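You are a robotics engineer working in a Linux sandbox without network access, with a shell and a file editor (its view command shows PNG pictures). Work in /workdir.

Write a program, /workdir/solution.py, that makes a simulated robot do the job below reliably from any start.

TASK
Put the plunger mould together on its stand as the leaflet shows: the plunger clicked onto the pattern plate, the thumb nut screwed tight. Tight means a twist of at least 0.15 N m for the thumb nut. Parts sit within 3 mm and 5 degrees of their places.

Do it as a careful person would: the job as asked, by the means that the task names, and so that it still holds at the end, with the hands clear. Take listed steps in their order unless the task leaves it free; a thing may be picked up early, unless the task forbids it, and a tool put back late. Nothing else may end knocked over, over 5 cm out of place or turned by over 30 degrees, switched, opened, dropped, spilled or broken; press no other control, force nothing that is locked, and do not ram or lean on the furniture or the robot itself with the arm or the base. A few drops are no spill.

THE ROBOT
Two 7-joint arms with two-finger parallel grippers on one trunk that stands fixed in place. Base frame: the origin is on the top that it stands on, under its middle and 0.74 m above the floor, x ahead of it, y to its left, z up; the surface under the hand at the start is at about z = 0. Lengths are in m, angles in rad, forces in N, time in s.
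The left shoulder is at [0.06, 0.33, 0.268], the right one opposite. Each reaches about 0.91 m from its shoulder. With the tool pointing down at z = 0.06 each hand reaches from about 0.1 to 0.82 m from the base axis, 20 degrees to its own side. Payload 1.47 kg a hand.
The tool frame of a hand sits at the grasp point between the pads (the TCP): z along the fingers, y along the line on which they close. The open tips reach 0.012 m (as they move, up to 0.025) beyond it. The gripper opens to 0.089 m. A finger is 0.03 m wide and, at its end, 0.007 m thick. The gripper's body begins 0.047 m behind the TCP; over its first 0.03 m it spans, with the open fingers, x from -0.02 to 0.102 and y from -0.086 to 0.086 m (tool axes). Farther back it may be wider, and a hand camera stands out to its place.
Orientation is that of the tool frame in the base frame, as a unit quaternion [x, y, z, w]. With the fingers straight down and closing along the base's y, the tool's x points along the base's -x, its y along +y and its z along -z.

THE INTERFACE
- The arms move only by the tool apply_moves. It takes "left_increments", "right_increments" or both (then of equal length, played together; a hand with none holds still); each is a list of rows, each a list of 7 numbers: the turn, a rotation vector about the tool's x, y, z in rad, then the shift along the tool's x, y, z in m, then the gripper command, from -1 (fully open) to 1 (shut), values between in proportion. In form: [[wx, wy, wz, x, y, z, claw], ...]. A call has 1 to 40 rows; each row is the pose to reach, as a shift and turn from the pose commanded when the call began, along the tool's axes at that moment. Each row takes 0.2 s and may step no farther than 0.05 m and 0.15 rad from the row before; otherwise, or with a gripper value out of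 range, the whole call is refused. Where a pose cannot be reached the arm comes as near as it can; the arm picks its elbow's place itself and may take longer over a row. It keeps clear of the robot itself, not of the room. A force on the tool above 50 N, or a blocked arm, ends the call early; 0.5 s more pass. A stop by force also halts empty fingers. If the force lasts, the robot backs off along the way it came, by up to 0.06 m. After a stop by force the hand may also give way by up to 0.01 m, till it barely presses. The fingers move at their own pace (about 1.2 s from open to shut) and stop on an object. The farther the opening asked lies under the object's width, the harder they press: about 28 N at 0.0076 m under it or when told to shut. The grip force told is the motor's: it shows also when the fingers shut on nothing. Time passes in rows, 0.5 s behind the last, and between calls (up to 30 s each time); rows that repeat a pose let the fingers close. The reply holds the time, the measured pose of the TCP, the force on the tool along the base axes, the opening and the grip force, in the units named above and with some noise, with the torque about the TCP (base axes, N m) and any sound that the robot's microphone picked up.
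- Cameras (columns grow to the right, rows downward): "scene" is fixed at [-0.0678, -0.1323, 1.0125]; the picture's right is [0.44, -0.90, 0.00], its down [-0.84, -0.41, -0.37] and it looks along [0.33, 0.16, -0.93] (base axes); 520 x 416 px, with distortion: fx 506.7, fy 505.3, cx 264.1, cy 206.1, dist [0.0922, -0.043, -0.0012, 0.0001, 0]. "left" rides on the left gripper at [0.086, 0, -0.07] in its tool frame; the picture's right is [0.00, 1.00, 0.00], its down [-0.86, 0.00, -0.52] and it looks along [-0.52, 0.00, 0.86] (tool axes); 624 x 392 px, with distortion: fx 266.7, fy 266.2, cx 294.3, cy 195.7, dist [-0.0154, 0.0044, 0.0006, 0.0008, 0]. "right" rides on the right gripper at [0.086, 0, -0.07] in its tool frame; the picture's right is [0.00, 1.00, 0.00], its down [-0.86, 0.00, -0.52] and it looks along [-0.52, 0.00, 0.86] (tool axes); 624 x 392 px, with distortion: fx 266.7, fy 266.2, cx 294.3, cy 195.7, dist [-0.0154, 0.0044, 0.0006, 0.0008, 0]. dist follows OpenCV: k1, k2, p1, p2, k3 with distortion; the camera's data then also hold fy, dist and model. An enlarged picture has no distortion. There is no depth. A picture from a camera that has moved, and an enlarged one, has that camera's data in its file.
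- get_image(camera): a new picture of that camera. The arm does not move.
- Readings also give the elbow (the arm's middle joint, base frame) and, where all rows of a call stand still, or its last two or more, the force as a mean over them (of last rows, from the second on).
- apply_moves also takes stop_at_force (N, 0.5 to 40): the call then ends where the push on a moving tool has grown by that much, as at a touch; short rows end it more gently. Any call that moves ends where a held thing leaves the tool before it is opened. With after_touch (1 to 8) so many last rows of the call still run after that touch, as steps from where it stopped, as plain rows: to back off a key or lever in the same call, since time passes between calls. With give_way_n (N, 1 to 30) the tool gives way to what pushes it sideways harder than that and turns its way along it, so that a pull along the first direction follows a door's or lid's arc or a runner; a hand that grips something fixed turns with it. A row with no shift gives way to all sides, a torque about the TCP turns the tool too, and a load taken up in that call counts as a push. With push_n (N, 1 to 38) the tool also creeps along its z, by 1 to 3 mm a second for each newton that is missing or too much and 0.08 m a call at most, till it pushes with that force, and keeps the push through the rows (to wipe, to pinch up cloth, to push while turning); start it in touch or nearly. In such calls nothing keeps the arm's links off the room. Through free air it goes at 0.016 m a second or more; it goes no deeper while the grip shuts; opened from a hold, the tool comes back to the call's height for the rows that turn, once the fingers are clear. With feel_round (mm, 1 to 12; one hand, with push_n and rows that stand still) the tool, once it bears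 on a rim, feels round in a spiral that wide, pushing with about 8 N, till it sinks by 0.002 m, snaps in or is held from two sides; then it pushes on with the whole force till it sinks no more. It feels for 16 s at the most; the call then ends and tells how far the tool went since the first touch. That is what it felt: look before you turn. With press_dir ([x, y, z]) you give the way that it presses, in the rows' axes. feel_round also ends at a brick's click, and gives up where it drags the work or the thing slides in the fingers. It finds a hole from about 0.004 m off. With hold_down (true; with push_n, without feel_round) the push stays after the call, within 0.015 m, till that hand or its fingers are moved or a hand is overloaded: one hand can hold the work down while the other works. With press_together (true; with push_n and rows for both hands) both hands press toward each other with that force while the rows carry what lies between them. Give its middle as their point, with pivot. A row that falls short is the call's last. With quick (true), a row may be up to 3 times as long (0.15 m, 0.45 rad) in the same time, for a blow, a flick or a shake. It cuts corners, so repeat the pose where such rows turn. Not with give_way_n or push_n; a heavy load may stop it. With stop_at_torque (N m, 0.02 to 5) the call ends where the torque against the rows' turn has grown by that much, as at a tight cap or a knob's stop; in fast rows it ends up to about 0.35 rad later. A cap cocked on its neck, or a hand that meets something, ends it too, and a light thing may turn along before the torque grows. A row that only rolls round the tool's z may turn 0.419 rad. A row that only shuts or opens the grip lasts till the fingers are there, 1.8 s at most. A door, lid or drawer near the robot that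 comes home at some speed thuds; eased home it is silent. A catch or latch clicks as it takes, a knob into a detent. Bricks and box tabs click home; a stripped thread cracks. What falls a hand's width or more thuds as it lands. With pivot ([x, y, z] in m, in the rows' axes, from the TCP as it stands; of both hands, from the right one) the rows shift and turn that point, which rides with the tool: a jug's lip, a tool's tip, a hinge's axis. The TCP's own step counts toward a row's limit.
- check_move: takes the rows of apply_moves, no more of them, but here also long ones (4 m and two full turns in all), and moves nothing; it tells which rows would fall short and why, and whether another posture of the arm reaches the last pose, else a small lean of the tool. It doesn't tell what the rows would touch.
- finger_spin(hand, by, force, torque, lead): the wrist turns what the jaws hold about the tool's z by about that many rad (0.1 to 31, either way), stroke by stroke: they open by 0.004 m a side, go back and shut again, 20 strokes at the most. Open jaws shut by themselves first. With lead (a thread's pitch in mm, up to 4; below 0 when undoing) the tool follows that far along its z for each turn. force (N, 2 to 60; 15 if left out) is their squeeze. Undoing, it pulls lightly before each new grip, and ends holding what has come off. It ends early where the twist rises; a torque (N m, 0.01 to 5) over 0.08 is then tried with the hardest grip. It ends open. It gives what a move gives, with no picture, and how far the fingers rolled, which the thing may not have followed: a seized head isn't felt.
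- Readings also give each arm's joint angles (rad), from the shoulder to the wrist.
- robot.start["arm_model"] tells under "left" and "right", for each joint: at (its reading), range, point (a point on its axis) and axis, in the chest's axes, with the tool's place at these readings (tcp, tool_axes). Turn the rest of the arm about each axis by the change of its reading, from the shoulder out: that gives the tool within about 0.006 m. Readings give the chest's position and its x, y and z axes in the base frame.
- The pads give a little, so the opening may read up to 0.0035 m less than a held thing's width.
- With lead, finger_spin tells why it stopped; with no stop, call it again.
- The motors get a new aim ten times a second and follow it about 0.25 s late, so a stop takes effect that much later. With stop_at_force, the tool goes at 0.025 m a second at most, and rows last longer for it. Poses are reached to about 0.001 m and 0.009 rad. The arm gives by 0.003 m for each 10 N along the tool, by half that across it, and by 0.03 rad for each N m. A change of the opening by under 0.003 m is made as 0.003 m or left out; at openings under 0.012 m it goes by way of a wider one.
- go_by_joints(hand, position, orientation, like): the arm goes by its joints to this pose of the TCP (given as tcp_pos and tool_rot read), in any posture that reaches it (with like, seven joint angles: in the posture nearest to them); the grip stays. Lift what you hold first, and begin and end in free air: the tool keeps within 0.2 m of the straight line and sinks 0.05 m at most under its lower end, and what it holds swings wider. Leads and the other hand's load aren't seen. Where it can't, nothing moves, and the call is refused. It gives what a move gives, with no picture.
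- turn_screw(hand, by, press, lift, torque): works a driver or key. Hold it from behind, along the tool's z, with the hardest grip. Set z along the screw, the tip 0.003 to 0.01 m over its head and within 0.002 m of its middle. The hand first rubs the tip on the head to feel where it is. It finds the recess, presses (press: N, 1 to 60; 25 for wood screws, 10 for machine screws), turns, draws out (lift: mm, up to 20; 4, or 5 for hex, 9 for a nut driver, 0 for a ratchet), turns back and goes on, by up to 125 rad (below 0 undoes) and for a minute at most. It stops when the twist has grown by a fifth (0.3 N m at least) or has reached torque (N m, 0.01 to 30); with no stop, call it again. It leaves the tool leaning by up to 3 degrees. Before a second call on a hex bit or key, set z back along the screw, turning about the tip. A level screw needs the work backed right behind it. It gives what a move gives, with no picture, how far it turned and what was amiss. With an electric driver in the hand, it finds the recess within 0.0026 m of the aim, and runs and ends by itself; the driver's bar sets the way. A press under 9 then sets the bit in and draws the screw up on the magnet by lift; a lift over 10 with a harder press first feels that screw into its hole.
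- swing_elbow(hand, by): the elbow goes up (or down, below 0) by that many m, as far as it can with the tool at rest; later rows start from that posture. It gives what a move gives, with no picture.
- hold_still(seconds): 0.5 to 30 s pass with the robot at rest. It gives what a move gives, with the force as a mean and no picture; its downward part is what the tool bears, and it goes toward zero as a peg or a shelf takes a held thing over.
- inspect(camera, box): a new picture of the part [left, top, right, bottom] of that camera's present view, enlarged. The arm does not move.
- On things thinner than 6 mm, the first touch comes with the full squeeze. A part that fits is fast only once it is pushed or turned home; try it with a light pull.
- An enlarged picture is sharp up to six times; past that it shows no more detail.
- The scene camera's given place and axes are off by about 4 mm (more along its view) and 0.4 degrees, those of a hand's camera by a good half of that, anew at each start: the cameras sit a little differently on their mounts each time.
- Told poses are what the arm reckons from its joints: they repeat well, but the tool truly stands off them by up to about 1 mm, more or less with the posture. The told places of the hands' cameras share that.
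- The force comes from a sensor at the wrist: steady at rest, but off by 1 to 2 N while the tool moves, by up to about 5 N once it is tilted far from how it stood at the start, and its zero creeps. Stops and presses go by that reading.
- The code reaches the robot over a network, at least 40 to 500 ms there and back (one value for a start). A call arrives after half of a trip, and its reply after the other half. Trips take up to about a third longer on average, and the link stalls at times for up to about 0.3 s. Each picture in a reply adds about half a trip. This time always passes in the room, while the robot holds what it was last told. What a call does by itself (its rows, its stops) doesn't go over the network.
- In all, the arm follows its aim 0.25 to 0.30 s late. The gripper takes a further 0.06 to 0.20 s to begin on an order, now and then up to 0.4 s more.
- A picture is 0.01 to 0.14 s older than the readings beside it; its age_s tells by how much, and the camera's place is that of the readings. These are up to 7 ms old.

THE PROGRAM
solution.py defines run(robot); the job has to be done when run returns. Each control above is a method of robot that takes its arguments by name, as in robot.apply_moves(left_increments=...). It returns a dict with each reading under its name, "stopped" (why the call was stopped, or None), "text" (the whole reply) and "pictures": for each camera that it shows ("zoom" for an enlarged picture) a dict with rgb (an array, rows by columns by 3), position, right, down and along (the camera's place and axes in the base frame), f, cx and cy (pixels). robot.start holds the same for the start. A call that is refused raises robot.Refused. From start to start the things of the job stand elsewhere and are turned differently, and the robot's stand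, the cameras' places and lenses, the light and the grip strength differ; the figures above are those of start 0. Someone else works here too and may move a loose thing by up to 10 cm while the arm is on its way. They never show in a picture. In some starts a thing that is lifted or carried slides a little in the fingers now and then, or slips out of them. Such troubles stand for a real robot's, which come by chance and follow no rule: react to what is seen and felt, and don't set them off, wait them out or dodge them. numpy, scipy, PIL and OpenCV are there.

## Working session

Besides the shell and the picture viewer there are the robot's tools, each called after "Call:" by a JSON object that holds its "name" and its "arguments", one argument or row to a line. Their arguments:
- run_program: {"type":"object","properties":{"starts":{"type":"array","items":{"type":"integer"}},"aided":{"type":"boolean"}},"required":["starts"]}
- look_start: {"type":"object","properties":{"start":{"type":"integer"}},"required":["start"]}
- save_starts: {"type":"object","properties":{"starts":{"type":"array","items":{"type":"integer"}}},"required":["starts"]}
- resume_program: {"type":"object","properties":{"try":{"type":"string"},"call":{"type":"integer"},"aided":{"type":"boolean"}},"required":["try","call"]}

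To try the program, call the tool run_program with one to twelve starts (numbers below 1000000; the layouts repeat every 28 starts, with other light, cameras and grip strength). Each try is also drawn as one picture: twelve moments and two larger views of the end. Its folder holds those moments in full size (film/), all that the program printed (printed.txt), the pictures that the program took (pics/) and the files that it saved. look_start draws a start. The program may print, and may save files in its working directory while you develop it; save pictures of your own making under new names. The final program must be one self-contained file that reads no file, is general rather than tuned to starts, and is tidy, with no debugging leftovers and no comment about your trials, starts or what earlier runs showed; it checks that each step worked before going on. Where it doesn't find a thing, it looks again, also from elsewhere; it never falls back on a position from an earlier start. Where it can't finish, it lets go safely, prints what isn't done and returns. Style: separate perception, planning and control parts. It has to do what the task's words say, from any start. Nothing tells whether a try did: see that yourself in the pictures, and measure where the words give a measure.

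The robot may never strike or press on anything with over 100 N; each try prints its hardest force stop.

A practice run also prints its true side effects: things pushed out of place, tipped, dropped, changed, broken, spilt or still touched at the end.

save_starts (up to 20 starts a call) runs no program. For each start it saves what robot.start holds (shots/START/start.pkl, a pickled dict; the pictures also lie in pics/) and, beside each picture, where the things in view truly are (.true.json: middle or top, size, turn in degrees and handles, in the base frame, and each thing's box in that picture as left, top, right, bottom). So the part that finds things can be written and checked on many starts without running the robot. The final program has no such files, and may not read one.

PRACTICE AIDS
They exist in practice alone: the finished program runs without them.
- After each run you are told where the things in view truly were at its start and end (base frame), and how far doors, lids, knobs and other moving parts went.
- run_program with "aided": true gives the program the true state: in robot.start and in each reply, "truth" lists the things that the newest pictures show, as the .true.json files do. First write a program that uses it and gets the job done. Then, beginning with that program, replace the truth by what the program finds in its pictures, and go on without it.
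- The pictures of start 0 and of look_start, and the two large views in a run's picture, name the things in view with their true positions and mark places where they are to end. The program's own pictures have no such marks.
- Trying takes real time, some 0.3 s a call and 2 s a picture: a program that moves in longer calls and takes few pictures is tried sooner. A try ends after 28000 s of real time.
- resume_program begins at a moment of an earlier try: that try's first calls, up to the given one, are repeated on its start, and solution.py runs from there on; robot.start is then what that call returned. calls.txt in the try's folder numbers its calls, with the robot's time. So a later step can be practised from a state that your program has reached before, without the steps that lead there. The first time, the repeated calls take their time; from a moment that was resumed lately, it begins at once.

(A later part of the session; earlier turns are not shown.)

View /workdir/runs/059_start225/film.png

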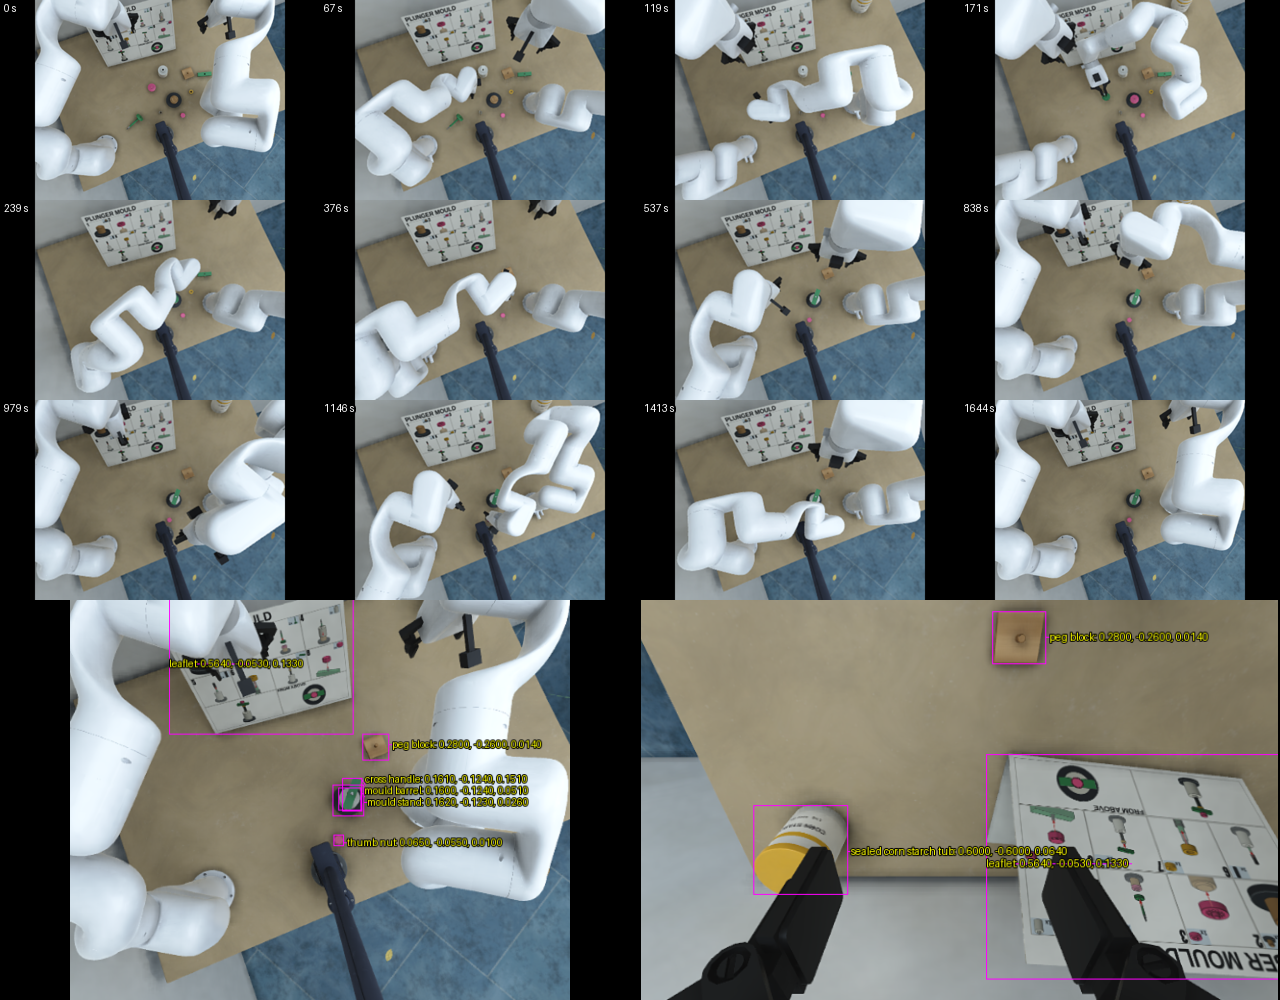

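```bash
cd /workdir; cat src/30_kin.py src/35_plan.py src/50_arm.py
```

```text
# =============================================================================
# Planning: the robot's body, the free room, paths and grips
# =============================================================================

FULL_GAP = 0.089
STRETCHED = 0.7     # the elbow's angle below which the arm is too nearly straight to work
NO_BALLS = np.zeros((0, 4))
# Capsules (link, end, end, radius) of the right arm with all joints at zero, from its foot.
LINKS = (
    (0, (0, 0, .03), (0, 0, .16), .05), (1, (0, 0, .21), (0, 0, .267), .05),
    (2, (0, -.01, .267), (0, .06, .267), .05), (2, (0, .07, .3), (0, .07, .36), .047),
    (2, (0, .03, .38), (0, 0, .39), .047), (3, (0, 0, .43), (.0525, 0, .56), .047),
    (4, (.0525, -.035, .56), (.0525, -.065, .56), .045), (4, (.03, -.065, .59), (-.025, -.06, .65), .043),
    (4, (-.025, -.02, .665), (-.025, 0, .76), .042), (5, (-.025, -.03, .795), (-.025, -.06, .83), .037),
    (5, (-.025, -.06, .867), (-.025, -.06, .9035), .037), (6, (-.025, 0, .9035), (-.101, 0, .9035), .041),
    (6, (-.101, 0, .94), (-.101, 0, .975), .041))
# Balls (x, y, z, radius) of the gripper's body and camera in the tool frame.
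HAND_BODY = (
    (0, 0, -.135, .043), (0, .045, -.165, .018), (0, -.045, -.165, .018),
    (0, .03, -.105, .032), (0, -.03, -.105, .032), (0, .035, -.068, .023), (0, -.035, -.068, .023),
    (0, 0, -.068, .023), (-.04, .015, -.102, .025), (-.04, -.015, -.102, .025),
    (.05, 0, -.115, .02), (.072, 0, -.098, .02), (.09, 0, -.077, .027))
# Capsules (end, end, radius) of the mast between the arms.
MAST = (((0, 0, -.03), (0, 0, .02), .052), ((0, 0, .04), (0, 0, .09), .035), ((-.08, 0, .12), (-.08, 0, .12), .03),
        ((-.08, .012, .1), (.07, .012, .1), .017), ((-.08, -.012, .1), (.07, -.012, .1), .017),
        ((0, 0, .1), (-.12, 0, .7), .025), ((-.13, 0, .8), (-.13, 0, .8), .11))


def finger_reach(gap):
    """How far the fingertips reach beyond the TCP at an opening."""
    return np.sqrt(0.055 ** 2 - (gap / 2 - 0.0089) ** 2) - 0.03


def finger_balls(gap):
    """Balls (x, y, z, radius) of the fingers and their knuckles in the tool frame."""
    tip, half = finger_reach(gap), gap / 2
    one = [(x, half + .004, tip - back, .007) for x in (-.009, 0, .009) for back in (.007, .019)]
    one += [(x, half + .007, tip - .034, .011) for x in (-.006, .006)]
    one += [(0, half + .013, tip - .055, .018), (0, half + .022, tip - .076, .021)]
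    return np.array(one + [(x, -y, z, r) for x, y, z, r in one])


class Chain:
    """The kinematics of one arm, and the balls that stand for its links."""

    def __init__(self, start, hand):
        model = start["arm_model"][hand]
        chest = pose(np.transpose(start["chest axes"]), start["chest position"])
        self.limits = np.array(model["range"])
        self.limits[3, 0] = STRETCHED
        self.points = carry(chest, model["point"])
        self.axes = unit(np.array(model["axis"]) @ chest[:3, :3].T)
        tool = chest @ pose(np.transpose(model["tool_axes"]), model["tcp"])
        to_zero = self.frames(-np.array(model["at"]))
        self.points = carry(to_zero[:7], self.points[:, None])[:, 0]
        self.axes = np.einsum("kij,kj->ki", to_zero[:7, :3, :3], self.axes)
        self.tool_at_zero = to_zero[7] @ tool
        self.foot = self.points[0] * (1, 1, 0)
        self.sense = np.sign(self.axes[0, 2])
        balls = [(link, *(point * (1, self.sense, 1) + self.foot), radius) for link, a, b, radius in LINKS
                 for point in np.linspace(a, b, 1 + int(np.ceil(norm(np.subtract(a, b)) / 0.045)))]
        self.ball_links = np.array([ball[0] for ball in balls])
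        self.link_balls = np.array([ball[1:] for ball in balls])

    def frames(self, joints):
        """How each link has moved away from its place at zero: (..., 8, 4, 4)."""
        skew = np.cross(np.eye(3), self.axes[:, None])
        angle = joints[..., None, None]
        steps = np.zeros(joints.shape + (4, 4))
        steps[..., :3, :3] = np.eye(3) + np.sin(angle) * skew + (1 - np.cos(angle)) * (skew @ skew)
        steps[..., :3, 3] = self.points - (steps[..., :3, :3] @ self.points[..., None])[..., 0]
        steps[..., 3, 3] = 1
        frames = np.empty(joints.shape[:-1] + (8, 4, 4))
        frames[..., 0, :, :] = np.eye(4)
        for i in range(7):
            frames[..., i + 1, :, :] = frames[..., i, :, :] @ steps[..., i, :, :]
        return frames

    def tool(self, joints):
        return self.frames(joints)[..., 7, :, :] @ self.tool_at_zero

    def balls(self, joints, tool_balls):
        """Centres (..., n, 3) and radii (n) of the links' balls, followed by those given in the tool frame."""
        frames = self.frames(joints)
        own = frames[..., self.ball_links, :3, :]
        links = (own[..., :3] @ self.link_balls[:, :3, None])[..., 0] + own[..., 3]
        hand = carry(frames[..., 7, :, :] @ self.tool_at_zero, tool_balls[:, :3])
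        return np.concatenate([links, hand], -2), np.r_[self.link_balls[:, 3], tool_balls[:, 3]]

    def slack(self, joints):
        """The least distance of any joint from its limits."""
        return np.minimum(joints - self.limits[:, 0], self.limits[:, 1] - joints).min(-1)

    def solve(self, targets, joints, elbow=None, rounds=8):
        """Postures (n, 7) near the given ones that reach the targets, and whether they do.

        With elbow, the elbow is also drawn that far aside of the arm's upright plane.
        """
        joints = np.array(joints, float)
        aside = unit(np.cross(Z, self.wrist(targets) - self.foot))
        for i in range(rounds + 1):
            frames = self.frames(joints)
            tool = frames[:, 7] @ self.tool_at_zero
            points = (frames[:, :7, :3, :3] @ self.points[..., None])[..., 0] + frames[:, :7, :3, 3]
            axes = (frames[:, :7, :3, :3] @ self.axes[..., None])[..., 0]
            twist = np.cross(np.swapaxes(tool[:, :3, :3], 1, 2), np.swapaxes(targets[:, :3, :3], 1, 2)).sum(1) / 2
            miss = np.c_[place_of(targets) - place_of(tool), 0.3 * twist]
            if i == rounds:
                break
            rates = np.concatenate([np.cross(axes, place_of(tool)[:, None] - points), 0.3 * axes], -1)
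            if elbow is not None and i < rounds - 4:
                swing = np.einsum("nkj,nj->nk", np.cross(axes, points[:, 3:4] - points), aside) * (np.arange(7) < 3)
                rates = np.concatenate([rates, 0.5 * swing[..., None]], -1)
                miss = np.c_[miss, 0.5 * (elbow - np.sum((points[:, 3] - self.foot) * aside, -1))]
            damping = 2e-5 + 0.02 * np.sum(miss ** 2, -1)
            gram = np.swapaxes(rates, 1, 2) @ rates + damping[:, None, None] * np.eye(miss.shape[1])
            step = (rates @ np.linalg.solve(gram, miss[..., None]))[..., 0]
            joints += step / np.maximum(1, np.abs(step).max(-1, keepdims=True) / 0.5)
        aligned = np.einsum("nij,nij->n", tool[:, :3, :3], targets[:, :3, :3]) > 2.9
        return joints, aligned & (norm(miss) < 5e-4)

    def wrist(self, targets):
        return place_of(targets) - 0.247 * axis_of(targets)

    def postures(self, targets, elbows=(0, -.07, .07, -.14, .14, -.2, .2)):
        """All sorts of postures for the targets: (index of the target, joints)."""
        offset = self.wrist(targets) - self.foot
        bearing = np.arctan2(offset[:, 1], offset[:, 0]) * self.sense
        bends = (1.1, -0.7) if axis_of(targets)[:, 2].max() > -0.8 else (1.1,)
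        index, elbow, bend = np.array(list(itertools.product(range(len(targets)), elbows, bends))).T
        index = index.astype(int)
        seeds = np.zeros((len(index), 7))
        seeds[:, 0], seeds[:, 3], seeds[:, 5] = bearing[index], 1.9, bend
        seeds[:, 1] = np.clip(2.5 * (norm(offset[index, :2]) - 0.38), -0.9, 0.9)
        seeds[:, 1] += 0.15 * np.sign(seeds[:, 1])
        roll = inverse(self.tool(seeds)) @ targets[index]
        seeds[:, 6] = self.sense * np.arctan2(roll[:, 1, 0] - roll[:, 0, 1], roll[:, 0, 0] + roll[:, 1, 1])
        joints, reached = self.solve(targets[index], seeds, elbow, rounds=18)
        joints = wrap(joints)
        return index[reached], joints[reached]


def balls_along(capsules, spacing):
    return np.array([(*point, radius) for a, b, radius in capsules
                     for point in np.linspace(a, b, 1 + int(np.ceil(norm(np.subtract(a, b)) / (spacing * radius))))])


def balls_of(thing):
    """Balls (x, y, z, radius) that fill a thing."""
    kind = thing.kind
    if kind.sides:
        size = min(kind.sides[1], 0.013)
        balls = [(x, y, kind.height / 2, 1.15 * size)
                 for x in np.linspace(size - kind.sides[0], kind.sides[0] - size, 5)
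                 for y in np.unique(np.linspace(size - kind.sides[1], kind.sides[1] - size, 3))]
    else:
        balls = []
        for (radius, low), (_, high) in itertools.pairwise(kind.outline):
            size = min(radius, max((high - low) / 2, 0.007))
            if high - low > 0.003:
                heights = np.linspace(low, high, 2 * int(np.ceil((high - low) / size / 1.5)) + 1)[1::2]
                count = 1 if size > 0.9 * radius else int(np.ceil(4 * (radius - size) / size)) + 3
                balls += [(*point, size) for height in heights for point in circle(radius - size, height, count)]
    balls = np.array(balls)
    return np.c_[carry(thing.frame, balls[:, :3]), balls[:, 3]]


def posts_of(thing):
    """Upright cylinders (x, y, radius, top) on the table that cover a thing."""
    if thing.kind.sides or 0.3 < thing.tilt < np.pi - 0.3:
        top = 0.03 if thing.kind is BLOCK else 0
        return [(x, y, radius, max(z + radius, top)) for x, y, z, radius in balls_of(thing)]
    return [(*piece.mean(0)[:2], norm(piece[:, :2] - piece.mean(0)[:2]).max(), piece[:, 2].max())
            for piece in thing.pieces()]


def gaps_between(centres, radii, balls):
    """The least gap of each stack of balls (n, k, 3) to the other balls."""
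    square = np.sum(centres ** 2, -1)[..., None] + np.sum(balls[:, :3] ** 2, -1) - 2 * centres @ balls[:, :3].T
    return (np.sqrt(np.maximum(square, 0)) - radii[:, None] - balls[:, 3]).min((1, 2))


class Room:
    """Tells how clear postures of one arm are, with its opening and load, of all that it must not touch."""

    def __init__(self, chain, table, things, gap=FULL_GAP, load=None, other_arm=NO_BALLS, squeeze=False):
        """With a squeeze, the berths go down to where the fingers may just touch, or the robot may hold them back."""
        self.chain, self.table = chain, table
        self.thing_berth = -0.005 if squeeze else 0.002
        self.posts = np.array([post for thing in things for post in posts_of(thing)] + [(0, 0, 0, 0)])
        load_balls = NO_BALLS if load is None else balls_of(load)
        self.tool_balls = np.vstack([HAND_BODY, finger_balls(gap), load_balls])
        other_foot = chain.foot * (1, -1, 1)
        column = [(other_foot, other_foot + 0.14 * Z, 0.094), (other_foot + 0.2 * Z, other_foot + 0.28 * Z, 0.085)]
        self.robot = np.vstack([balls_along(MAST, 0.9) + (0, 0, 0, 0.008), other_arm, balls_along(column, 0.5)])
        links = np.r_[chain.ball_links, np.full(len(self.tool_balls), 7)]
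        self.moving = links >= 2
        self.bulky = np.arange(len(links)) < len(chain.ball_links) + len(HAND_BODY)
        self.carried = np.arange(len(links)) >= len(links) - len(load_balls)
        # The robot keeps its own parts farther from itself than a load has to stay, and its shoulders the farthest.
        self.leeway = 0.012 * self.carried + 0.014 * squeeze * (links == 7) - 0.022 * (links == 2)
        self.pairs = np.nonzero((links[None] - links[:, None] >= 3) & (links[None] >= 5))
        link_berths = np.array([0.037, 0.016, 0.016, 0.008, 0.008])
        self.pair_berths = link_berths[links[self.pairs[0]]] - self.leeway[self.pairs[1]]

    def gaps(self, joints):
        """For postures (n, 7): the gaps to spare toward the things, toward the table top, and toward all else."""
        if len(joints) > 200:
            return np.concatenate([self.gaps(part) for part in np.array_split(joints, len(joints) // 100)], 1)
        centres, radii = self.chain.balls(joints, self.tool_balls)
        a, b = self.pairs
        rest = [(norm(centres[:, a] - centres[:, b]) - radii[a] - radii[b] - self.pair_berths).min(1)]
        centres, radii, bulky = centres[:, self.moving], radii[self.moving], self.bulky[self.moving]
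        rest += [gaps_between(centres, radii - self.leeway[self.moving], self.robot)]
        easel = self.table.easel_distance(centres) - radii
        rest += [easel[:, bulky].min(1) - 0.012]
        overhang, berth = np.where(self.carried[self.moving], 0.01, 0.2), self.table.wall_berth * bulky
        rest += [(distance + (-berth if wall else overhang) - centres @ normal - radii).min(1)
                 for normal, distance, wall in self.table.edges]
        rest += [(centres[..., 2] - radii)[:, bulky].min(1) - 0.006]
        aside = np.hypot(centres[..., :1] - self.posts[:, 0], centres[..., 1:2] - self.posts[:, 1]) - self.posts[:, 2]
        over = centres[..., 2:] - self.posts[:, 3]
        posts = np.hypot(np.maximum(aside, 0), np.maximum(over, 0)).min(2) - radii - 0.004 * bulky
        things = np.minimum(posts, easel).min(1) - self.thing_berth
        return np.array([things, (centres[..., 2] - radii).min(1), np.min(rest, 0)])

    def travel_gap(self, joints):
        """The gap to spare on the move, when the table and its things get a wider berth."""
        return (self.gaps(joints) - [[0.012], [0.025], [0]]).min(0)

    def clear_between(self, a, b, least):
        centres, _ = self.chain.balls(np.linspace(a, b, 5), self.tool_balls)
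        steps = 2 + int(norm(np.diff(centres, axis=0)).max(1).sum() / 0.012)
        postures = np.linspace(a, b, steps + 1)[1:-1]
        if steps > 12 and self.travel_gap(postures[steps // 2 % 6::6]).min() < least:
            return False
        return self.travel_gap(postures).min() >= least


def joint_distance(a, b):
    return norm((a - b) * (1, 1, 0.8, 0.8, 0.6, 0.6, 0.25))


@functools.cache
def resting_postures(chain):
    """Postures with the hand high and pointing down, all round the arm's foot."""
    spots = [shift(chain.foot + reach * heading(bearing) + height * Z) @ turn(Z * bearing) @ turn(Y * np.pi)
             for reach in (0.22, 0.3, 0.4) for bearing in np.radians(np.arange(-160, 161, 20))
             for height in (0.22, 0.32, 0.45)]
    _, joints = chain.postures(np.array(spots), (0, -0.1, 0.1))
    return joints[chain.slack(joints) > 0.15]


def crosses(a, b, leg):
    """Whether the straight joint move from a to b leads through the middle part of a leg (start, end)."""
    return joint_distance(np.linspace(a, b, 30), np.mean(leg, 0)).min() < 0.4 * joint_distance(*leg)


def lazy_route(lengths, free, budget):
    """The shortest route from node 0 to node 1, with its corners cut; or None. Edges are tried only when needed."""
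    for _ in range(budget):
        _, before = dijkstra(lengths, indices=1, return_predecessors=True)
        if before[0] < 0:
            return None
        route = [0]
        while route[-1] != 1:
            route.append(before[route[-1]])
        blocked = next((edge for edge in itertools.pairwise(route) if not free(*edge)), None)
        if blocked is None:
            short = [0]
            while short[-1] != 1:
                short.append(next(node for node in route[::-1] if free(short[-1], node)))
            return short
        lengths[blocked] = lengths[blocked[::-1]] = 0
    return None


def find_path(room, start, goal, resting, barred, random):
    """Postures from start to goal with clear straight joint moves between them, none through a barred leg; or None."""
    chain = room.chain
    ends = np.array([start, goal])
    if room.gaps(ends[1:]).min() < -0.002:
        return None
    allowed = np.minimum(room.travel_gap(ends) - 0.002, 0)
    above = np.concatenate([shift(Z * rise) @ chain.tool(ends) for rise in (0.04, 0.08, 0.14, 0.2)])
    lifted, reached = chain.solve(above, np.tile(ends, (4, 1)))
    lifted = lifted[reached]
    rolled = [np.c_[lifted[:, :6], np.full(len(lifted), end[6])] for end in ends]
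    # A higher power prefers many short edges, which get round obstacles.
    for count, power in ((0, 1), (40, 1), (150, 3), (300, 3)):
        between = start + random.random((2 * count, 1)) * (goal - start)
        loose = between[:count] + random.normal(size=(count, 7)) * random.uniform(0.1, 0.8, (count, 1))
        high = np.c_[resting[random.integers(len(resting), size=count), :6], between[count:, 6]]
        nodes = np.vstack([lifted, *rolled, loose, high])
        nodes = np.vstack([ends, nodes[(chain.slack(nodes) > 0.05) & (room.travel_gap(nodes) > 0.01)]])

        @functools.cache
        def free(a, b):
            return (not any(crosses(nodes[a], nodes[b], leg) for leg in barred)
                    and room.clear_between(nodes[a], nodes[b], min(allowed[0] * (a == 0), allowed[1] * (b == 1))))

        route = lazy_route(joint_distance(nodes[:, None], nodes[None]) ** power + 0.15 / power, free, 30 + count)
        if route:
            return nodes[route]
    return None


# =============================================================================
# Control: the robot's calls
# =============================================================================

GIVE = 0.0003       # how far the arm gives along the tool for each newton
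SHUT = 1.0
FAST_ROLL = 0.41    # the most that a row rolls the wrist


def claw_for(gap):
    return float(max(1 - 2 * gap / FULL_GAP, -1))


class Rig:
    """The robot, with the newest readings of both arms."""

    def __init__(self, robot):
        self.robot = robot
        self.arms = {hand: Arm(self, hand, robot.start) for hand in HANDS}
        self.sounds = []

    def call(self, control, **arguments):
        """Make one of the robot's calls, and note the readings and sounds in its reply."""
        try:
            reply = getattr(self.robot, control)(**arguments)
        except self.robot.Refused as refusal:
            raise Refusal(f"the robot refused a call: {refusal}") from None
        for arm in self.arms.values():
            arm.read(reply)
        self.sounds += [line for line in reply["text"].splitlines() if line.startswith("heard")]
        return reply

    def rest(self):
        """Let the arms come to rest, and take steady readings."""
        self.call("hold_still", seconds=0.5)

    def robot_balls(self):
        """Centres and radii of balls that cover the robot in pictures."""
        arms = [replace(arm.body, load=None).balls() for arm in self.arms.values()]
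        balls = np.vstack([np.vstack(arms) * (1, 1, 1, 1.1) + (0, 0, 0, 0.003),
                           balls_along(MAST, 0.6) + (0, 0, 0, 0.005),
                           [(*arm.body.chain.foot, 0.072) for arm in self.arms.values()]])
        return balls[:, :3], balls[:, 3]


class Arm:
    """One arm with its gripper and camera."""

    def __init__(self, rig, hand, start):
        self.rig, self.hand = rig, hand
        self.body = Body(Chain(start, hand), np.zeros(7), FULL_GAP)
        self.claw, self.grip = -1.0, None
        self.lens, self.mount, self.balance = start["pictures"][hand], CAMERA, None
        self.tool = self.force = self.torque = None
        self.read(start)

    def read(self, reply):
        def get(name):
            return np.array(reply[f"{self.hand}_{name}"], float)

        if f"{self.hand}_tcp_pos" in reply:
            self.tool = pose(Rotation.from_quat(get("tool_rot")).as_matrix(), get("tcp_pos"))
            self.force, self.torque = get("ft_force"), get("wrist_torque")
            self.body.joints, self.body.gap = get("joint angles"), float(get("finger_gap"))

    @property
    def held(self):
        """The load, in the base frame."""
        return self.body.load.moved(self.tool)

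    def picture(self):
        return self.rig.call("get_image", camera=self.hand)["pictures"][self.hand]

    def close_up(self, points, margin):
        """An enlarged picture of the points, with a margin (m) round them."""
        whole = Picture(self.lens, self.tool @ self.mount)
        pixels, border = whole.project(points), margin * whole.focal[0] / whole.depth(points).min()
        size = (whole.width, whole.height)
        low, high = np.clip(pixels.min(0) - border, 0, size), np.clip(pixels.max(0) + border, 0, size)
        if (high - low).min() < 12:
            raise Trouble("what was to be looked at is out of view")
        reply = self.rig.call("inspect", camera=self.hand, box=[int(edge) for edge in (*low, *high)])
        return Picture(reply["pictures"]["zoom"], self.tool @ self.mount)

    def fingers(self):
        return finger_blocks(self.tool, self.body.gap)

    def play(self, rows, **options):
        """Run rows of (turn, shift, claw); without a claw the grip stays as it is."""
        rows = [[*map(float, row), self.claw][:7] for row in rows]
        self.claw = rows[-1][6]
        return self.checked(self.rig.call("apply_moves", **{f"{self.hand}_increments": rows}, **options), bool(options))

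    def checked(self, reply, may_stop):
        """The reply of a move, unless it shows that the load is lost or that the arm ran into something."""
        load = self.body.load
        if load and (self.body.gap < 0.6 * self.grip.width or "left the tool" in (reply["stopped"] or "")):
            self.body.load = None
            raise Trouble(f"the {load.kind.name} slipped out of the fingers")
        if reply["stopped"] and not may_stop:
            raise Bump(f"the {self.hand} arm was {reply['stopped']}")
        return reply

    def miss(self, target):
        """The turn and shift that lead to a pose, in the tool frame."""
        change = inverse(self.tool) @ target
        return np.r_[rotation_vector(change), place_of(change)]

    def rows_to(self, target, stride=0.02, twist=0.14):
        """Rows that lead straight to a pose, each by a stride (m) or twist (rad) at most."""
        change = self.miss(target)
        count = int(np.clip(np.ceil(max(norm(change[:3]) / twist, norm(change[3:]) / stride)), 1, 40))
        return np.linspace(0, change, count + 1)[1:]

    def confirm(self, target):
        """Make sure that the tool has got to a pose."""
        left = self.miss(target)
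        if norm(left[3:]) > 0.005 or norm(left[:3]) > 0.05:
            raise Trouble(f"the {self.hand} arm falls short of a pose")

    def move(self, target):
        """Go straight to a pose through free air."""
        self.play(self.rows_to(target))
        self.confirm(target)

    def rise(self, height):
        """Go straight up, as far as the arm can."""
        self.play(self.rows_to(shift(Z * height) @ self.tool))

    def feel(self, target, force=3.0, stride=0.003):
        """Go slowly toward a pose until something is touched; tells whether it was."""
        touched = bool(self.play(self.rows_to(target, stride), stop_at_force=force)["stopped"])
        if not touched:
            self.confirm(target)
        return touched

    def roll(self, angle, twist=0.14, **options):
        """Roll about the tool's axis; tells whether that was stopped."""
        count = max(int(np.ceil(abs(angle) / twist)), 1)
        return bool(self.play(np.linspace(0, (0, 0, angle, 0, 0, 0), count + 1)[1:], **options)["stopped"])

    def regrip(self, target, gap):
        """Open, roll to a pose and shut again. Gives the torque that was read with open fingers."""
        self.open(gap)
        self.roll(self.miss(target)[2], FAST_ROLL)
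        if norm(self.miss(target)[3:]) > 0.001:
            self.move(target)
        unloaded = self.torque
        self.shut()
        return unloaded

    def press(self, force, rows=5, **options):
        """Push straight down with a force."""
        down = [float(part) for part in -Z @ self.tool[:3, :3]]
        return self.play(np.zeros((rows, 6)), push_n=force, press_dir=down, **options)

    def ease(self, unloaded):
        """Take a downward push off, till the force reads as it did in free air."""
        for _ in range(3):
            push = (self.force - unloaded)[2]
            if push < 2.0:
                return
            self.play(self.rows_to(shift(Z * GIVE * push) @ self.tool))

    def follow(self, postures):
        """Go by the joints through postures, in short legs. Gives the leg (start, end) that is refused, if any."""
        chain = self.body.chain
        for start, end in itertools.pairwise(postures):
            legs = int(np.ceil(np.max(np.abs(end - start) / (0.7, 0.7, 0.7, 0.7, 0.7, 0.7, 1.6)) + 1e-6))
            for joints in np.linspace(start, end, legs + 1)[1:]:
                tool = chain.tool(joints)
                position, orientation = place_of(tool).tolist(), Rotation.from_matrix(tool[:3, :3]).as_quat().tolist()
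                try:
                    reply = self.rig.call("go_by_joints", hand=self.hand, position=position, orientation=orientation,
                                          like=joints.tolist())
                except Refusal:
                    return self.body.joints, joints
                self.checked(reply, may_stop=False)
        return None

    def open(self, gap):
        self.body.load = None
        self.claw = claw_for(gap)
        if abs(self.body.gap - gap) > 0.002:
            self.play(np.zeros((1, 6)))

    def shut(self):
        self.claw = SHUT
        self.play(np.zeros((1, 6)))
```

```bash
cd /workdir; cat src/60_job.py
```

```text
# =============================================================================
# The job
# =============================================================================

TRIES = 20
SNUG = 0.09             # the nut's twist (N m) once it is down on the handle
TIGHT = 0.15            # the twist that is asked for
PITCH = 0.001           # of the nut's thread
THREAD = 0.0055         # how far over its seat the nut is when it has just caught
PUSH = 15               # on the nut (N), to keep the plunger still
# How far over its seat a part may be when the hand has lowered it.
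HOME = {PLATE: 0.002, PLUNGER: 0.0055, BARREL: 0.003, SPRING: 0.012, COLLAR: 0.003, HANDLE: 0.003, NUT: 0.0105}
# How far over its seat a part may seem in a picture without hanging on something.
SEEMS_HOME = {PLATE: 0.0035, PLUNGER: np.inf, BARREL: 0.01, SPRING: np.inf, COLLAR: 0.007, HANDLE: 0.008, NUT: np.inf}


class Job:
    """The steps of the job, each of which looks, plans, moves and checks; and how far it has got."""

    def __init__(self, robot):
        self.rig = Rig(robot)
        self.arms = self.rig.arms
        self.world = self.planner = self.site = None
        self.lookouts = {}
        self.unsure = set()                 # loose parts that have moved unseen
        self.spot = np.array([0.3, 0, 0])   # where something last went wrong
        self.way_back = None                # to where the stand stood, if someone else has moved it
        self.stand_settled = self.clicked = self.tight = False

    # ---- Looking round ----

    def sweep(self, arm):
        """Four pictures all round, by rolling the wrist: (picture, the tool's pose, the robot's balls) each."""
        joints, shots = arm.body.joints, []
        for roll in np.copysign(1, joints[6]) * (np.clip(abs(joints[6]), 1.8, 2.9) - np.arange(4) * np.pi / 2):
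            arm.follow([arm.body.joints, np.r_[joints[:6], roll]])
            shots.append((arm.picture(), arm.tool, self.rig.robot_balls()))
        return shots

    @staticmethod
    def views_of(arm, shots):
        return [View(Picture(data, tool @ arm.mount), arm.balance, balls) for data, tool, balls in shots]

    def first_look(self):
        """Look round from over the places where the hands start, and learn the cameras and the table."""
        views = []
        for arm in self.arms.values():
            arm.open(FULL_GAP)
            arm.rise(max(0.36 - arm.tool[2, 3], 0))
            self.lookouts[arm.hand] = arm.body.joints
        for arm in self.arms.values():
            shots = self.sweep(arm)
            arm.mount = camera_mount([data for data, _, _ in shots], arm.body.gap)
            arm.balance = white_balance([Picture(data, tool @ arm.mount) for data, tool, _ in shots])
            views += self.views_of(arm, shots)
        self.world = World(find_table(views), {}, {})
        self.planner = Planner({hand: arm.body for hand, arm in self.arms.items()}, self.world)
        self.take_stock(views)
        if not self.world.mould or any(kind not in self.world.loose for kind in PARTS):
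            self.look_round(elsewhere=True)

    def go_up(self, elsewhere=False):
        """Take the hands to where they first looked round from, or to other high places."""
        for hand in sorted(HANDS, key=lambda hand: -self.arms[hand].tool[2, 3]):
            goals = itertools.chain([] if elsewhere else [self.lookouts[hand]],
                                    itertools.islice(self.planner.lookouts(hand, self.spot), 4))
            if any(self.travel(hand, goal) for goal in goals):
                self.arms[hand].open(FULL_GAP)

    def look_round(self, elsewhere):
        self.go_up(elsewhere)
        self.take_stock([view for hand, arm in self.arms.items() if self.planner.can_roll(hand, arm.body.joints)
                         for view in self.views_of(arm, self.sweep(arm))])

    def take_stock(self, views):
        """Note where the views show the things. What they do not show is taken to be where it was."""
        world = self.world
        known = world.mould.get(STAND)
        riders = [part.moved(inverse(known.frame)) for kind, part in world.mould.items() if kind is not STAND]
        found = find_things(views, world.table, {**world.loose, **world.mould}, riders)
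        stand = found.pop(STAND, None)
        for kind, thing in found.items():
            if kind not in PARTS or not known:
                world.loose[kind] = thing
            elif kind not in world.loose or norm(thing.middle - world.loose[kind].middle) > 0.01:
                world.loose[kind] = thing
                self.unsure.add(kind)
        if stand and not known:
            world.mould[STAND] = stand
        elif stand and norm(stand.middle - known.middle) > 0.006:
            world.shift_mould(stand.middle - known.middle)
            if not riders and norm(stand.middle - known.middle) > 0.015:
                self.stand_settled, self.way_back = False, known.middle - stand.middle

    # ---- Getting about ----

    def travel(self, hand, goal):
        """Take an arm to a posture; tells whether there was a way. After a bump the walls get a wider berth."""
        arm, barred = self.arms[hand], []
        if np.allclose(arm.body.joints, goal, atol=0.01):
            return True
        while len(barred) < 4 and (path := self.planner.path(hand, goal, barred)) is not None:
            try:
                refused = arm.follow(path)
            except Bump:
                self.world.table = replace(self.world.table, wall_berth=self.world.table.wall_berth + 0.01)
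                raise
            if not refused:
                return True
            barred.append(refused)
        return False

    def make_way(self, *sites):
        """Take the idle arm to one place after another out of the way of the other's sites; yields at each."""
        idle = other(sites[0].hand)
        return (goal for goal in self.planner.retreats(idle, np.vstack([site.postures for site in sites]))
                if self.travel(idle, goal))

    def bring(self, site, alone=True):
        """Take a hand to where it looks at a site."""
        self.site = site
        if not any(self.travel(site.hand, site.postures[0]) for _ in (self.make_way(site) if alone else [None])):
            raise Trouble(f"the {site.hand} arm finds no way to the {site.part.kind.name}")
        self.rig.rest()

    def lift_clear(self, arm):
        for _ in range(8):
            if not self.planner.is_clear(arm.hand):
                arm.rise(0.03)

    # ---- Looking closely ----

    def blockers(self, arm, *without):
        """All that may hide something from an arm's camera."""
        things = [thing for thing in self.world.things() if thing.kind not in without]
        return things + arm.fingers() + ([arm.held] if arm.body.load else [])

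    def see_loose(self, arm, part):
        """Measure and note where a loose part is."""
        picture, blockers = arm.close_up(corners_of(part), 0.014), self.blockers(arm, part.kind)
        del self.world.loose[part.kind]
        seen = (measure_hanging if self.world.is_over_mould(part) else measure_resting)(picture, part, blockers)
        if not seen or not has_colour(picture, arm.balance, seen):
            raise Trouble(f"the {part.kind.name} is not where it was")
        self.world.loose[part.kind] = seen
        return seen

    def examine(self, kind):
        """Go and look closely how a loose part rests."""
        part = self.world.loose[kind]
        site = self.planner.close_look(part)
        arm = self.arms[site.hand]
        arm.open(FULL_GAP)
        self.bring(site)
        picture = arm.close_up(corners_of(self.world.loose.pop(kind)), 0.025)
        seen = measure_fallen(picture, part, self.blockers(arm), arm.balance)
        if not seen or not has_colour(picture, arm.balance, seen):
            raise Trouble(f"the {kind.name} is not where it seemed to be")
        self.world.loose[kind] = seen
        self.unsure.discard(kind)

    def see_load(self, arm):
        """Measure how the load sits in the fingers; tells whether that is still about as it was taken."""
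        held = arm.held
        if held.kind is SPRING:     # its turns look all alike, and it has room to spare on the rod
            return True
        picture = arm.close_up(corners_of(held), 0.01)
        seen = measure_held(picture, held, arm.tool, arm.body.gap, self.world.things())
        if seen:
            arm.body.load = seen.moved(inverse(arm.tool))
        return seen and angle_between(axis_of(seen.frame), axis_of(held.frame)) < (0.05 if held.kind is NUT else 0.2)

    def see_mould(self, arm):
        """Measure where the stand is, and how far the parts stand aside on it."""
        world = self.world
        picture = arm.close_up(np.concatenate([corners_of(part) for part in world.mould.values()]), 0.012)
        rounds = [kind for kind in world.mould if kind not in (SPRING, HANDLE, NUT)]

        def aside(kinds, reach):
            return measure_mould(picture, [world.mould[kind] for kind in kinds], self.blockers(arm, *kinds), reach)

        whole = aside(rounds, 0.012)
        if whole is None:
            raise Trouble("the mould is not where it was")
        world.shift_mould(whole)
        if rounds[1:]:
            stand, parts = aside(rounds[:1], 0.002), aside(rounds[1:], 0.002)
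            if stand is not None and parts is not None:
                world.shift_mould(stand)
                world.shift_mould(parts - stand, but=STAND)
        if rounds[-1] is PLATE and arm.body.load and not has_colour(picture, arm.balance, world.mould[PLATE]):
            del world.mould[PLATE]
            raise Trouble("the pattern plate is no longer on the stand")

    def see_top(self, arm):
        """Measure more finely where the plunger's tip is, or the nut on it. Gives the picture."""
        world = self.world
        part = world.mould.get(NUT) or world.mould[PLUNGER]
        picture = arm.close_up(np.array([world.top(), world.top() - 0.03 * Z]), 0.016)
        aside = measure_mould(picture, [part], self.blockers(arm, part.kind), 0.002)
        if aside is not None:
            world.shift_mould(aside, but=STAND)
        elif part.kind is NUT and not has_colour(picture, arm.balance, part):
            del world.mould[NUT]
            raise Trouble("the thumb nut is no longer on the plunger")
        return picture

    def see_square(self, arm, picture, yaw):
        """A yaw of the handle that matches the square under the plunger's tip, up to a stroke on from the given one."""
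        shank = Thing(SHANK, self.world.seated(HANDLE, yaw - STROKE / 2).frame)
        return (measure_yaw(picture, shank, self.blockers(arm), np.pi / 2) or shank).yaw

    def see_handle(self, arm, yaw):
        """The handle as it is turned on the mould; of its two yaws, that nearer to the given one."""
        handle = self.world.seated(HANDLE, yaw)
        picture = arm.close_up(circle(HANDLE.radius, 0, 12) + handle.top, 0.008)
        seen = measure_yaw(picture, handle, self.blockers(arm, HANDLE), np.pi)
        if not seen:
            raise Trouble("the handle is not to be seen on the mould")
        return self.world.seated(HANDLE, seen.yaw)

    def see_seated(self, arm, part, felt_home):
        """Look whether a part sits on the mould, and note it there; or as loose if it hangs too high."""
        world, kind = self.world, part.kind
        rise = 0.015 if felt_home else np.clip(world.top()[2] - SEAT[kind], 0.006, 0.065)
        world.mould.pop(kind, None)
        picture = arm.close_up(np.r_[corners_of(part), corners_of(part) + rise * Z], 0.012)
        seen = measure_height(picture, part, self.blockers(arm), rise, any_yaw=not felt_home)
        if not (seen or felt_home) or not has_colour(picture, arm.balance, seen or part):
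            raise Trouble(f"the {kind.name} is not in sight")
        if seen and (seen.frame[2, 3] - SEAT[kind] > SEEMS_HOME[kind] or (kind is PLUNGER and not self.clicked)):
            world.loose[kind] = seen
        else:
            world.mould[kind] = Thing(kind, shift(place_of(part.frame)) @ turn(Z * (seen or part).yaw))

    def look_on_mould(self, kind):
        """Look whether a part that is not on the table has got onto the mould."""
        grip, site = self.planner.viewpoint(kind)
        arm = self.arms[site.hand]
        arm.open(grip.opening)
        self.bring(site)
        self.see_mould(arm)
        self.see_seated(arm, self.let_go_at(kind), felt_home=False)

    def let_go_at(self, kind, yaw=0.0):
        """A part where the hand leaves it on the mould."""
        return self.world.seated(kind, yaw).moved(shift(Z * THREAD * (kind is NUT)))

    # ---- Moving a part ----

    def grasp(self, arm, tool, width, name):
        """Come up to a thing that is between the open fingers at a pose, and shut on it."""
        if arm.feel(tool, stride=0.004):
            if norm(arm.miss(tool)[3:]) > 0.002:
                raise Trouble(f"the fingers met something at the {name}")
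            arm.rise(0.001)     # the fingertips have just reached the table
        arm.shut()
        if abs(arm.body.gap - width) > 0.003:
            raise Trouble(f"the fingers missed the {name}")

    def take(self, site, grip):
        """Measure a loose part, grip it and lift it."""
        arm, world = self.arms[site.hand], self.world
        arm.open(grip.opening)
        self.bring(site)
        part = self.see_loose(arm, site.part)
        tool = placing(grip.load(site.part), part, site.poses[-1])
        look, hover, bottom = line_to_part(part, tool, grip.width, world.lift(part))
        arm.move(hover)
        self.grasp(arm, bottom, grip.width, part.kind.name)
        load = world.loose.pop(part.kind).moved(inverse(arm.tool))
        arm.body.load, arm.grip = load.moved(shift(-Y * load.middle[1])), grip
        arm.move(hover)
        arm.move(look)

    def put_down(self, site):
        """Set the load down on the table, by touch."""
        arm = self.arms[site.hand]
        self.bring(site)
        steady = self.see_load(arm)
        tool = placing(arm.body.load, site.part, site.poses[-1])
        look, hover, bottom = line_to_part(site.part, tool, arm.grip.width, self.world.lift(site.part))
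        unloaded = arm.force
        early = arm.feel(hover, 6.0, 0.005) or arm.feel(shift(Z * 0.005) @ bottom)
        if not early:
            arm.feel(shift(Z * -0.004) @ bottom, 2.0, 0.001)
        arm.ease(unloaded)
        arm.open(arm.grip.opening)
        self.world.loose[site.part.kind] = site.part
        if early or not steady or site.part.rest in site.part.kind.falls or arm.grip.turning:
            self.unsure.add(site.part.kind)
        arm.move(hover)
        arm.move(look)

    def put_on(self, site):
        """Line the load up with the mould, lower it home, let go, and see that it sits there."""
        arm, kind, world = self.arms[site.hand], site.part.kind, self.world
        yaw = site.part.yaw
        self.bring(site)
        if not self.see_load(arm):
            raise Trouble(f"the {kind.name} has slid in the fingers")
        self.see_mould(arm)
        if PLUNGER in world.mould:
            picture = self.see_top(arm)
            yaw = self.see_square(arm, picture, yaw) if kind is HANDLE else yaw
        goal = world.seated(kind, yaw)
        tool = placing(arm.body.load, goal, site.poses[-1])
        _, hover, bottom = line_to_seat(goal, tool, world.top(), arm.grip.opening)
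        arm.move(hover)
        arm.feel(shift(Z * (world.top()[2] + 0.004 - SEAT[kind])) @ bottom, stride=0.005)
        unloaded = arm.force
        self.rig.sounds.clear()
        self.lower(arm, bottom, unloaded)
        if kind is PLUNGER:
            self.click(arm)
        world.mould[kind], arm.body.load = self.let_go_at(kind, arm.held.yaw), None
        if kind is NUT:
            arm.press(6)
            arm.roll(STROKE, push_n=6)
        arm.ease(unloaded)
        if kind is PLUNGER:
            self.centre(arm, place_of(bottom))
        arm.open(arm.grip.opening)
        arm.rise(hover[2, 3] - arm.tool[2, 3])
        self.rig.rest()
        self.see_seated(arm, world.mould[kind], felt_home=True)

    def lower(self, arm, bottom, unloaded):
        """Lower the load onto the mould until it is home, feeling round wherever it hangs."""
        kind = arm.body.load.kind

        def to_go():
            return arm.held.frame[2, 3] - SEAT[kind]

        for attempt in range(6):
            if not arm.feel(shift(Z * -0.006) @ bottom, 3.0, 0.002):
                raise Trouble(f"the {kind.name} finds nothing to rest on")
            if attempt and to_go() > HOME[kind]:
                self.see_load(arm)
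            if to_go() < HOME[kind]:
                return
            if kind is HANDLE and to_go() < 0.0155:
                arm.press(5)
                arm.roll(STROKE if attempt % 2 else -STROKE, 0.1, push_n=5)
            else:
                arm.press(8, feel_round=4)
            arm.ease(unloaded)
            bottom = shift(-Z * to_go()) @ arm.tool
        raise Trouble(f"the {kind.name} does not go on")

    def click(self, arm):
        """Press the plunger onto the plate until it is heard to take."""
        for force, options in ((25, {}), (33, {}), (28, {"feel_round": 3})):
            arm.press(force, **options)
            if any("snap" in sound or "click" in sound for sound in self.rig.sounds):
                self.clicked = True
                return
        raise Trouble("the plunger does not click onto the plate")

    def centre(self, arm, aimed):
        """With the plunger in the fingers, taken there by aiming at a point, set the plate in the stand's middle."""
        aside = self.world.off_centre()
        if norm(aside) > 0.0007:
            middle = shift((aimed - aside - place_of(arm.tool)) * (1, 1, 0)) @ arm.tool
            arm.move(shift(Z * 0.002) @ middle)
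            arm.feel(middle, 2.0, 0.001)
            self.world.shift_mould(-aside, but=STAND)

    def fit(self, kind):
        """Put a part on the mould, by way of the table if need be."""
        if kind not in self.world.loose:
            self.look_on_mould(kind)
        for _ in range(7):
            if kind in self.world.mould:
                return
            if kind in self.unsure and not self.world.is_over_mould(self.world.loose[kind]):
                self.examine(kind)
            self.unsure.add(kind)
            transfer = self.planner.transfer(self.world.loose[kind])
            self.unsure.remove(kind)
            next(self.make_way(transfer.pick, transfer.drop), None)
            self.take(transfer.pick, transfer.grip)
            (self.put_on if transfer.final else self.put_down)(transfer.drop)
        raise Trouble(f"the {kind.name} does not get onto the mould")

    def settle_stand(self):
        """If the hands cannot work well where the stand is, set it a little aside."""
        found = self.planner.stand_shift(self.way_back)
        if found:
            grip, site, by = found
            arm = self.arms[site.hand]
            arm.open(grip.opening)
            self.bring(site)
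            self.see_mould(arm)
            _, hover, bottom = shift(self.world.top() - site.part.top) @ site.poses
            arm.move(hover)
            self.grasp(arm, bottom, grip.width, STAND.name)
            self.stand_settled = True
            if not arm.feel(shift(Z * 0.005) @ bottom, 15.0, 0.001):
                arm.feel(shift(by + Z * 0.005) @ bottom, 8.0)
            moved = (place_of(arm.tool) - place_of(bottom)) * (1, 1, 0)
            arm.move(shift(moved) @ bottom)
            self.world.shift_mould(moved)
            arm.open(grip.opening)
            arm.move(shift(moved) @ hover)
        self.stand_settled = True

    # ---- Screwing the nut tight ----

    def over_nut(self, arm, site):
        """From where it looks, bring the open hand down round the nut. Gives the tool's pose there."""
        self.see_top(arm)
        bottom = shift((self.world.top() - site.part.top) * (1, 1, 0) + 0.004 * Z) @ site.poses[-1]
        arm.move(shift(Z * 0.03) @ bottom)
        self.grasp(arm, bottom, FITTING_GRIPS[NUT][0].width, NUT.name)
        return bottom

    def swing_handle(self, arm, site, yaw):
        """Turn the nut, which takes the plunger and handle along, until the handle has a yaw."""
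        for _ in range(5):
            self.see_mould(arm)
            handle = self.world.mould[HANDLE] = self.see_handle(arm, yaw)
            if abs(wrap(handle.yaw - yaw)) < 0.12:
                return
            to_go = (handle.yaw - yaw) % np.pi
            bottom, strokes = self.over_nut(arm, site), int(np.ceil(to_go / STROKE))
            for _ in range(strokes):
                arm.regrip(bottom, NUT_OPENING)
                arm.roll(to_go / strokes)
            arm.open(NUT_OPENING)
            arm.rise(0.03)
            arm.move(site.poses[0])
            self.rig.rest()
        raise Trouble("the handle does not turn to where it can be held")

    @staticmethod
    def stroke(arm, angle, pushed):
        """Turn the nut; a push on it keeps the plunger from turning along. Gives the torque at the end."""
        if not pushed:
            arm.roll(angle, FAST_ROLL)
            return arm.torque[2]
        unloaded = arm.force
        arm.press(PUSH, rows=2)
        arm.roll(angle, FAST_ROLL, push_n=PUSH)
        torque = arm.torque[2]
        arm.ease(unloaded)
        return torque

    def run_down(self, arm, bottom, pushed):
        """Turn the nut until it is snug. Gives the number of strokes."""
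        for count in range(1, 40):
            torque = self.stroke(arm, STROKE + arm.miss(bottom)[2], pushed)
            if torque - arm.regrip(bottom, NUT_OPENING)[2] > SNUG:
                return count
            nut = self.world.mould[NUT]
            sunk = min(PITCH * STROKE / (2 * np.pi), nut.frame[2, 3] - SEAT[NUT])
            self.world.mould[NUT] = nut.moved(shift(-Z * sunk))
        raise Trouble("the thumb nut does not get snug")

    def square_up(self, turner, holder, bottom):
        """Slacken the snug nut; then, with the plunger pushed still, swing the handle to the middle of its play."""
        for _ in range(3):
            turner.regrip(bottom @ turn(Z * STROKE), NUT_OPENING)
            self.stroke(turner, -STROKE, pushed=True)
        unloaded, held = turner.force, holder.tool
        turner.press(PUSH, rows=2)
        holder.move(turned_about(held, Z * SWING, place_of(bottom)))
        holder.move(held)
        turner.ease(unloaded)

    @staticmethod
    def wrench(arm, bottom):
        """Turn the snug nut on in small steps until it takes a twist well over the one asked."""
        most = 0.0
        for enough in TIGHT * np.array([2.3, 2.3, 2.1, 1.8, 1.5, 1.3]):
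            unloaded = arm.regrip(bottom, NUT_OPENING)[2]
            for _ in range(32):
                arm.roll(0.05 if most > TIGHT else 0.2, FAST_ROLL)
                twist = arm.torque[2] - unloaded
                most = max(most, twist)
                if twist > enough:
                    return
                if abs(arm.miss(bottom)[2]) > STROKE:
                    break
        raise Trouble("the thumb nut does not get tight")

    def screw(self, turner, holder, bottom):
        """Screw the nut tight, with the handle true on its square."""
        self.run_down(turner, bottom, pushed=False)
        for _ in range(3):
            self.square_up(turner, holder, bottom)
            if self.run_down(turner, bottom, pushed=True) <= 5:
                break
        self.wrench(turner, bottom)

    def tighten(self):
        """One hand holds the handle while the other screws the nut down on it."""
        hold, twist = self.planner.tightening(self.world.mould[HANDLE].yaw)
        holder, turner = self.arms[hold.hand], self.arms[twist.hand]
        turner.open(NUT_OPENING)
        self.bring(twist)
        self.swing_handle(turner, twist, hold.part.yaw)
        holder.open(HANDLE_OPENING)
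        self.bring(hold)
        self.see_mould(holder)
        look, near, held = self.world.mould[HANDLE].frame @ inverse(hold.part.frame) @ hold.poses
        holder.move(near)
        try:
            self.grasp(holder, held, FITTING_GRIPS[HANDLE][0].width, HANDLE.name)
            self.bring(twist, alone=False)
            self.screw(turner, holder, self.over_nut(turner, twist))
        finally:
            turner.open(NUT_OPENING)
            self.lift_clear(turner)
            holder.open(HANDLE_OPENING)
            holder.move(near)
            holder.move(look)
        self.rig.rest()
        nut = self.world.mould[NUT] = self.world.seated(NUT)
        self.see_mould(holder)
        seen = measure_height(holder.close_up(corners_of(nut), 0.015), nut, self.blockers(holder, NUT), 0.009)
        if seen and seen.frame[2, 3] - SEAT[NUT] > 0.004:
            raise Trouble("the thumb nut binds before it is home")
        self.tight = True

    # ---- The whole job ----

    def carry_on(self):
        """Do all that is left of the job."""
        if not self.world:
            self.first_look()
        if not self.world.mould:
            raise Trouble("the stand is not in sight")
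        if not self.stand_settled:
            self.settle_stand()
        for kind in PARTS:
            if kind not in self.world.mould:
                self.fit(kind)
        self.tighten()

    def free_hands(self):
        """Let go of what is not a load, lift the hands clear, the higher one first, and put loads down."""
        for arm in sorted(self.arms.values(), key=lambda arm: -arm.tool[2, 3]):
            if arm.claw == SHUT and not arm.body.load:
                arm.open(min(arm.body.gap + 0.016, FULL_GAP))
            self.lift_clear(arm)
        for hand, arm in self.arms.items():
            if arm.body.load:
                self.put_down(self.planner.aside(hand, arm.grip))

    def recover(self, elsewhere):
        """After a step went wrong: shun its site, free the hands and see anew where things are."""
        if self.site:
            self.planner.failed.append(self.site)
            self.spot = self.site.part.middle
            self.site = None
        if self.world:
            self.free_hands()
            self.look_round(elsewhere)

    def leave(self):
        """End with empty hands, high over the table."""
        if self.world:
            self.free_hands()
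            self.go_up()

    def undone(self):
        fitted = self.world.mould if self.world else {}
        missing = [f"the {kind.name} is not on the mould" for kind in PARTS if kind not in fitted]
        return missing + ["the thumb nut is not tight"] * (not self.tight)


def run(robot):
    """Do the job, picking it up again after each step that goes wrong."""
    job = Job(robot)
    for attempt in range(TRIES):
        try:
            if attempt:
                job.recover(elsewhere=attempt % 2 == 0)
            job.carry_on()
            break
        except Trouble as trouble:
            print(f"A step went wrong: {trouble}.")
    for _ in range(3):
        try:
            job.leave()
            break
        except Trouble as trouble:
            print(f"While leaving: {trouble}.")
    if job.undone():
        print("Not done: " + "; ".join(job.undone()) + ".")
    else:
        print("The mould is put together and the thumb nut is tight.")
```

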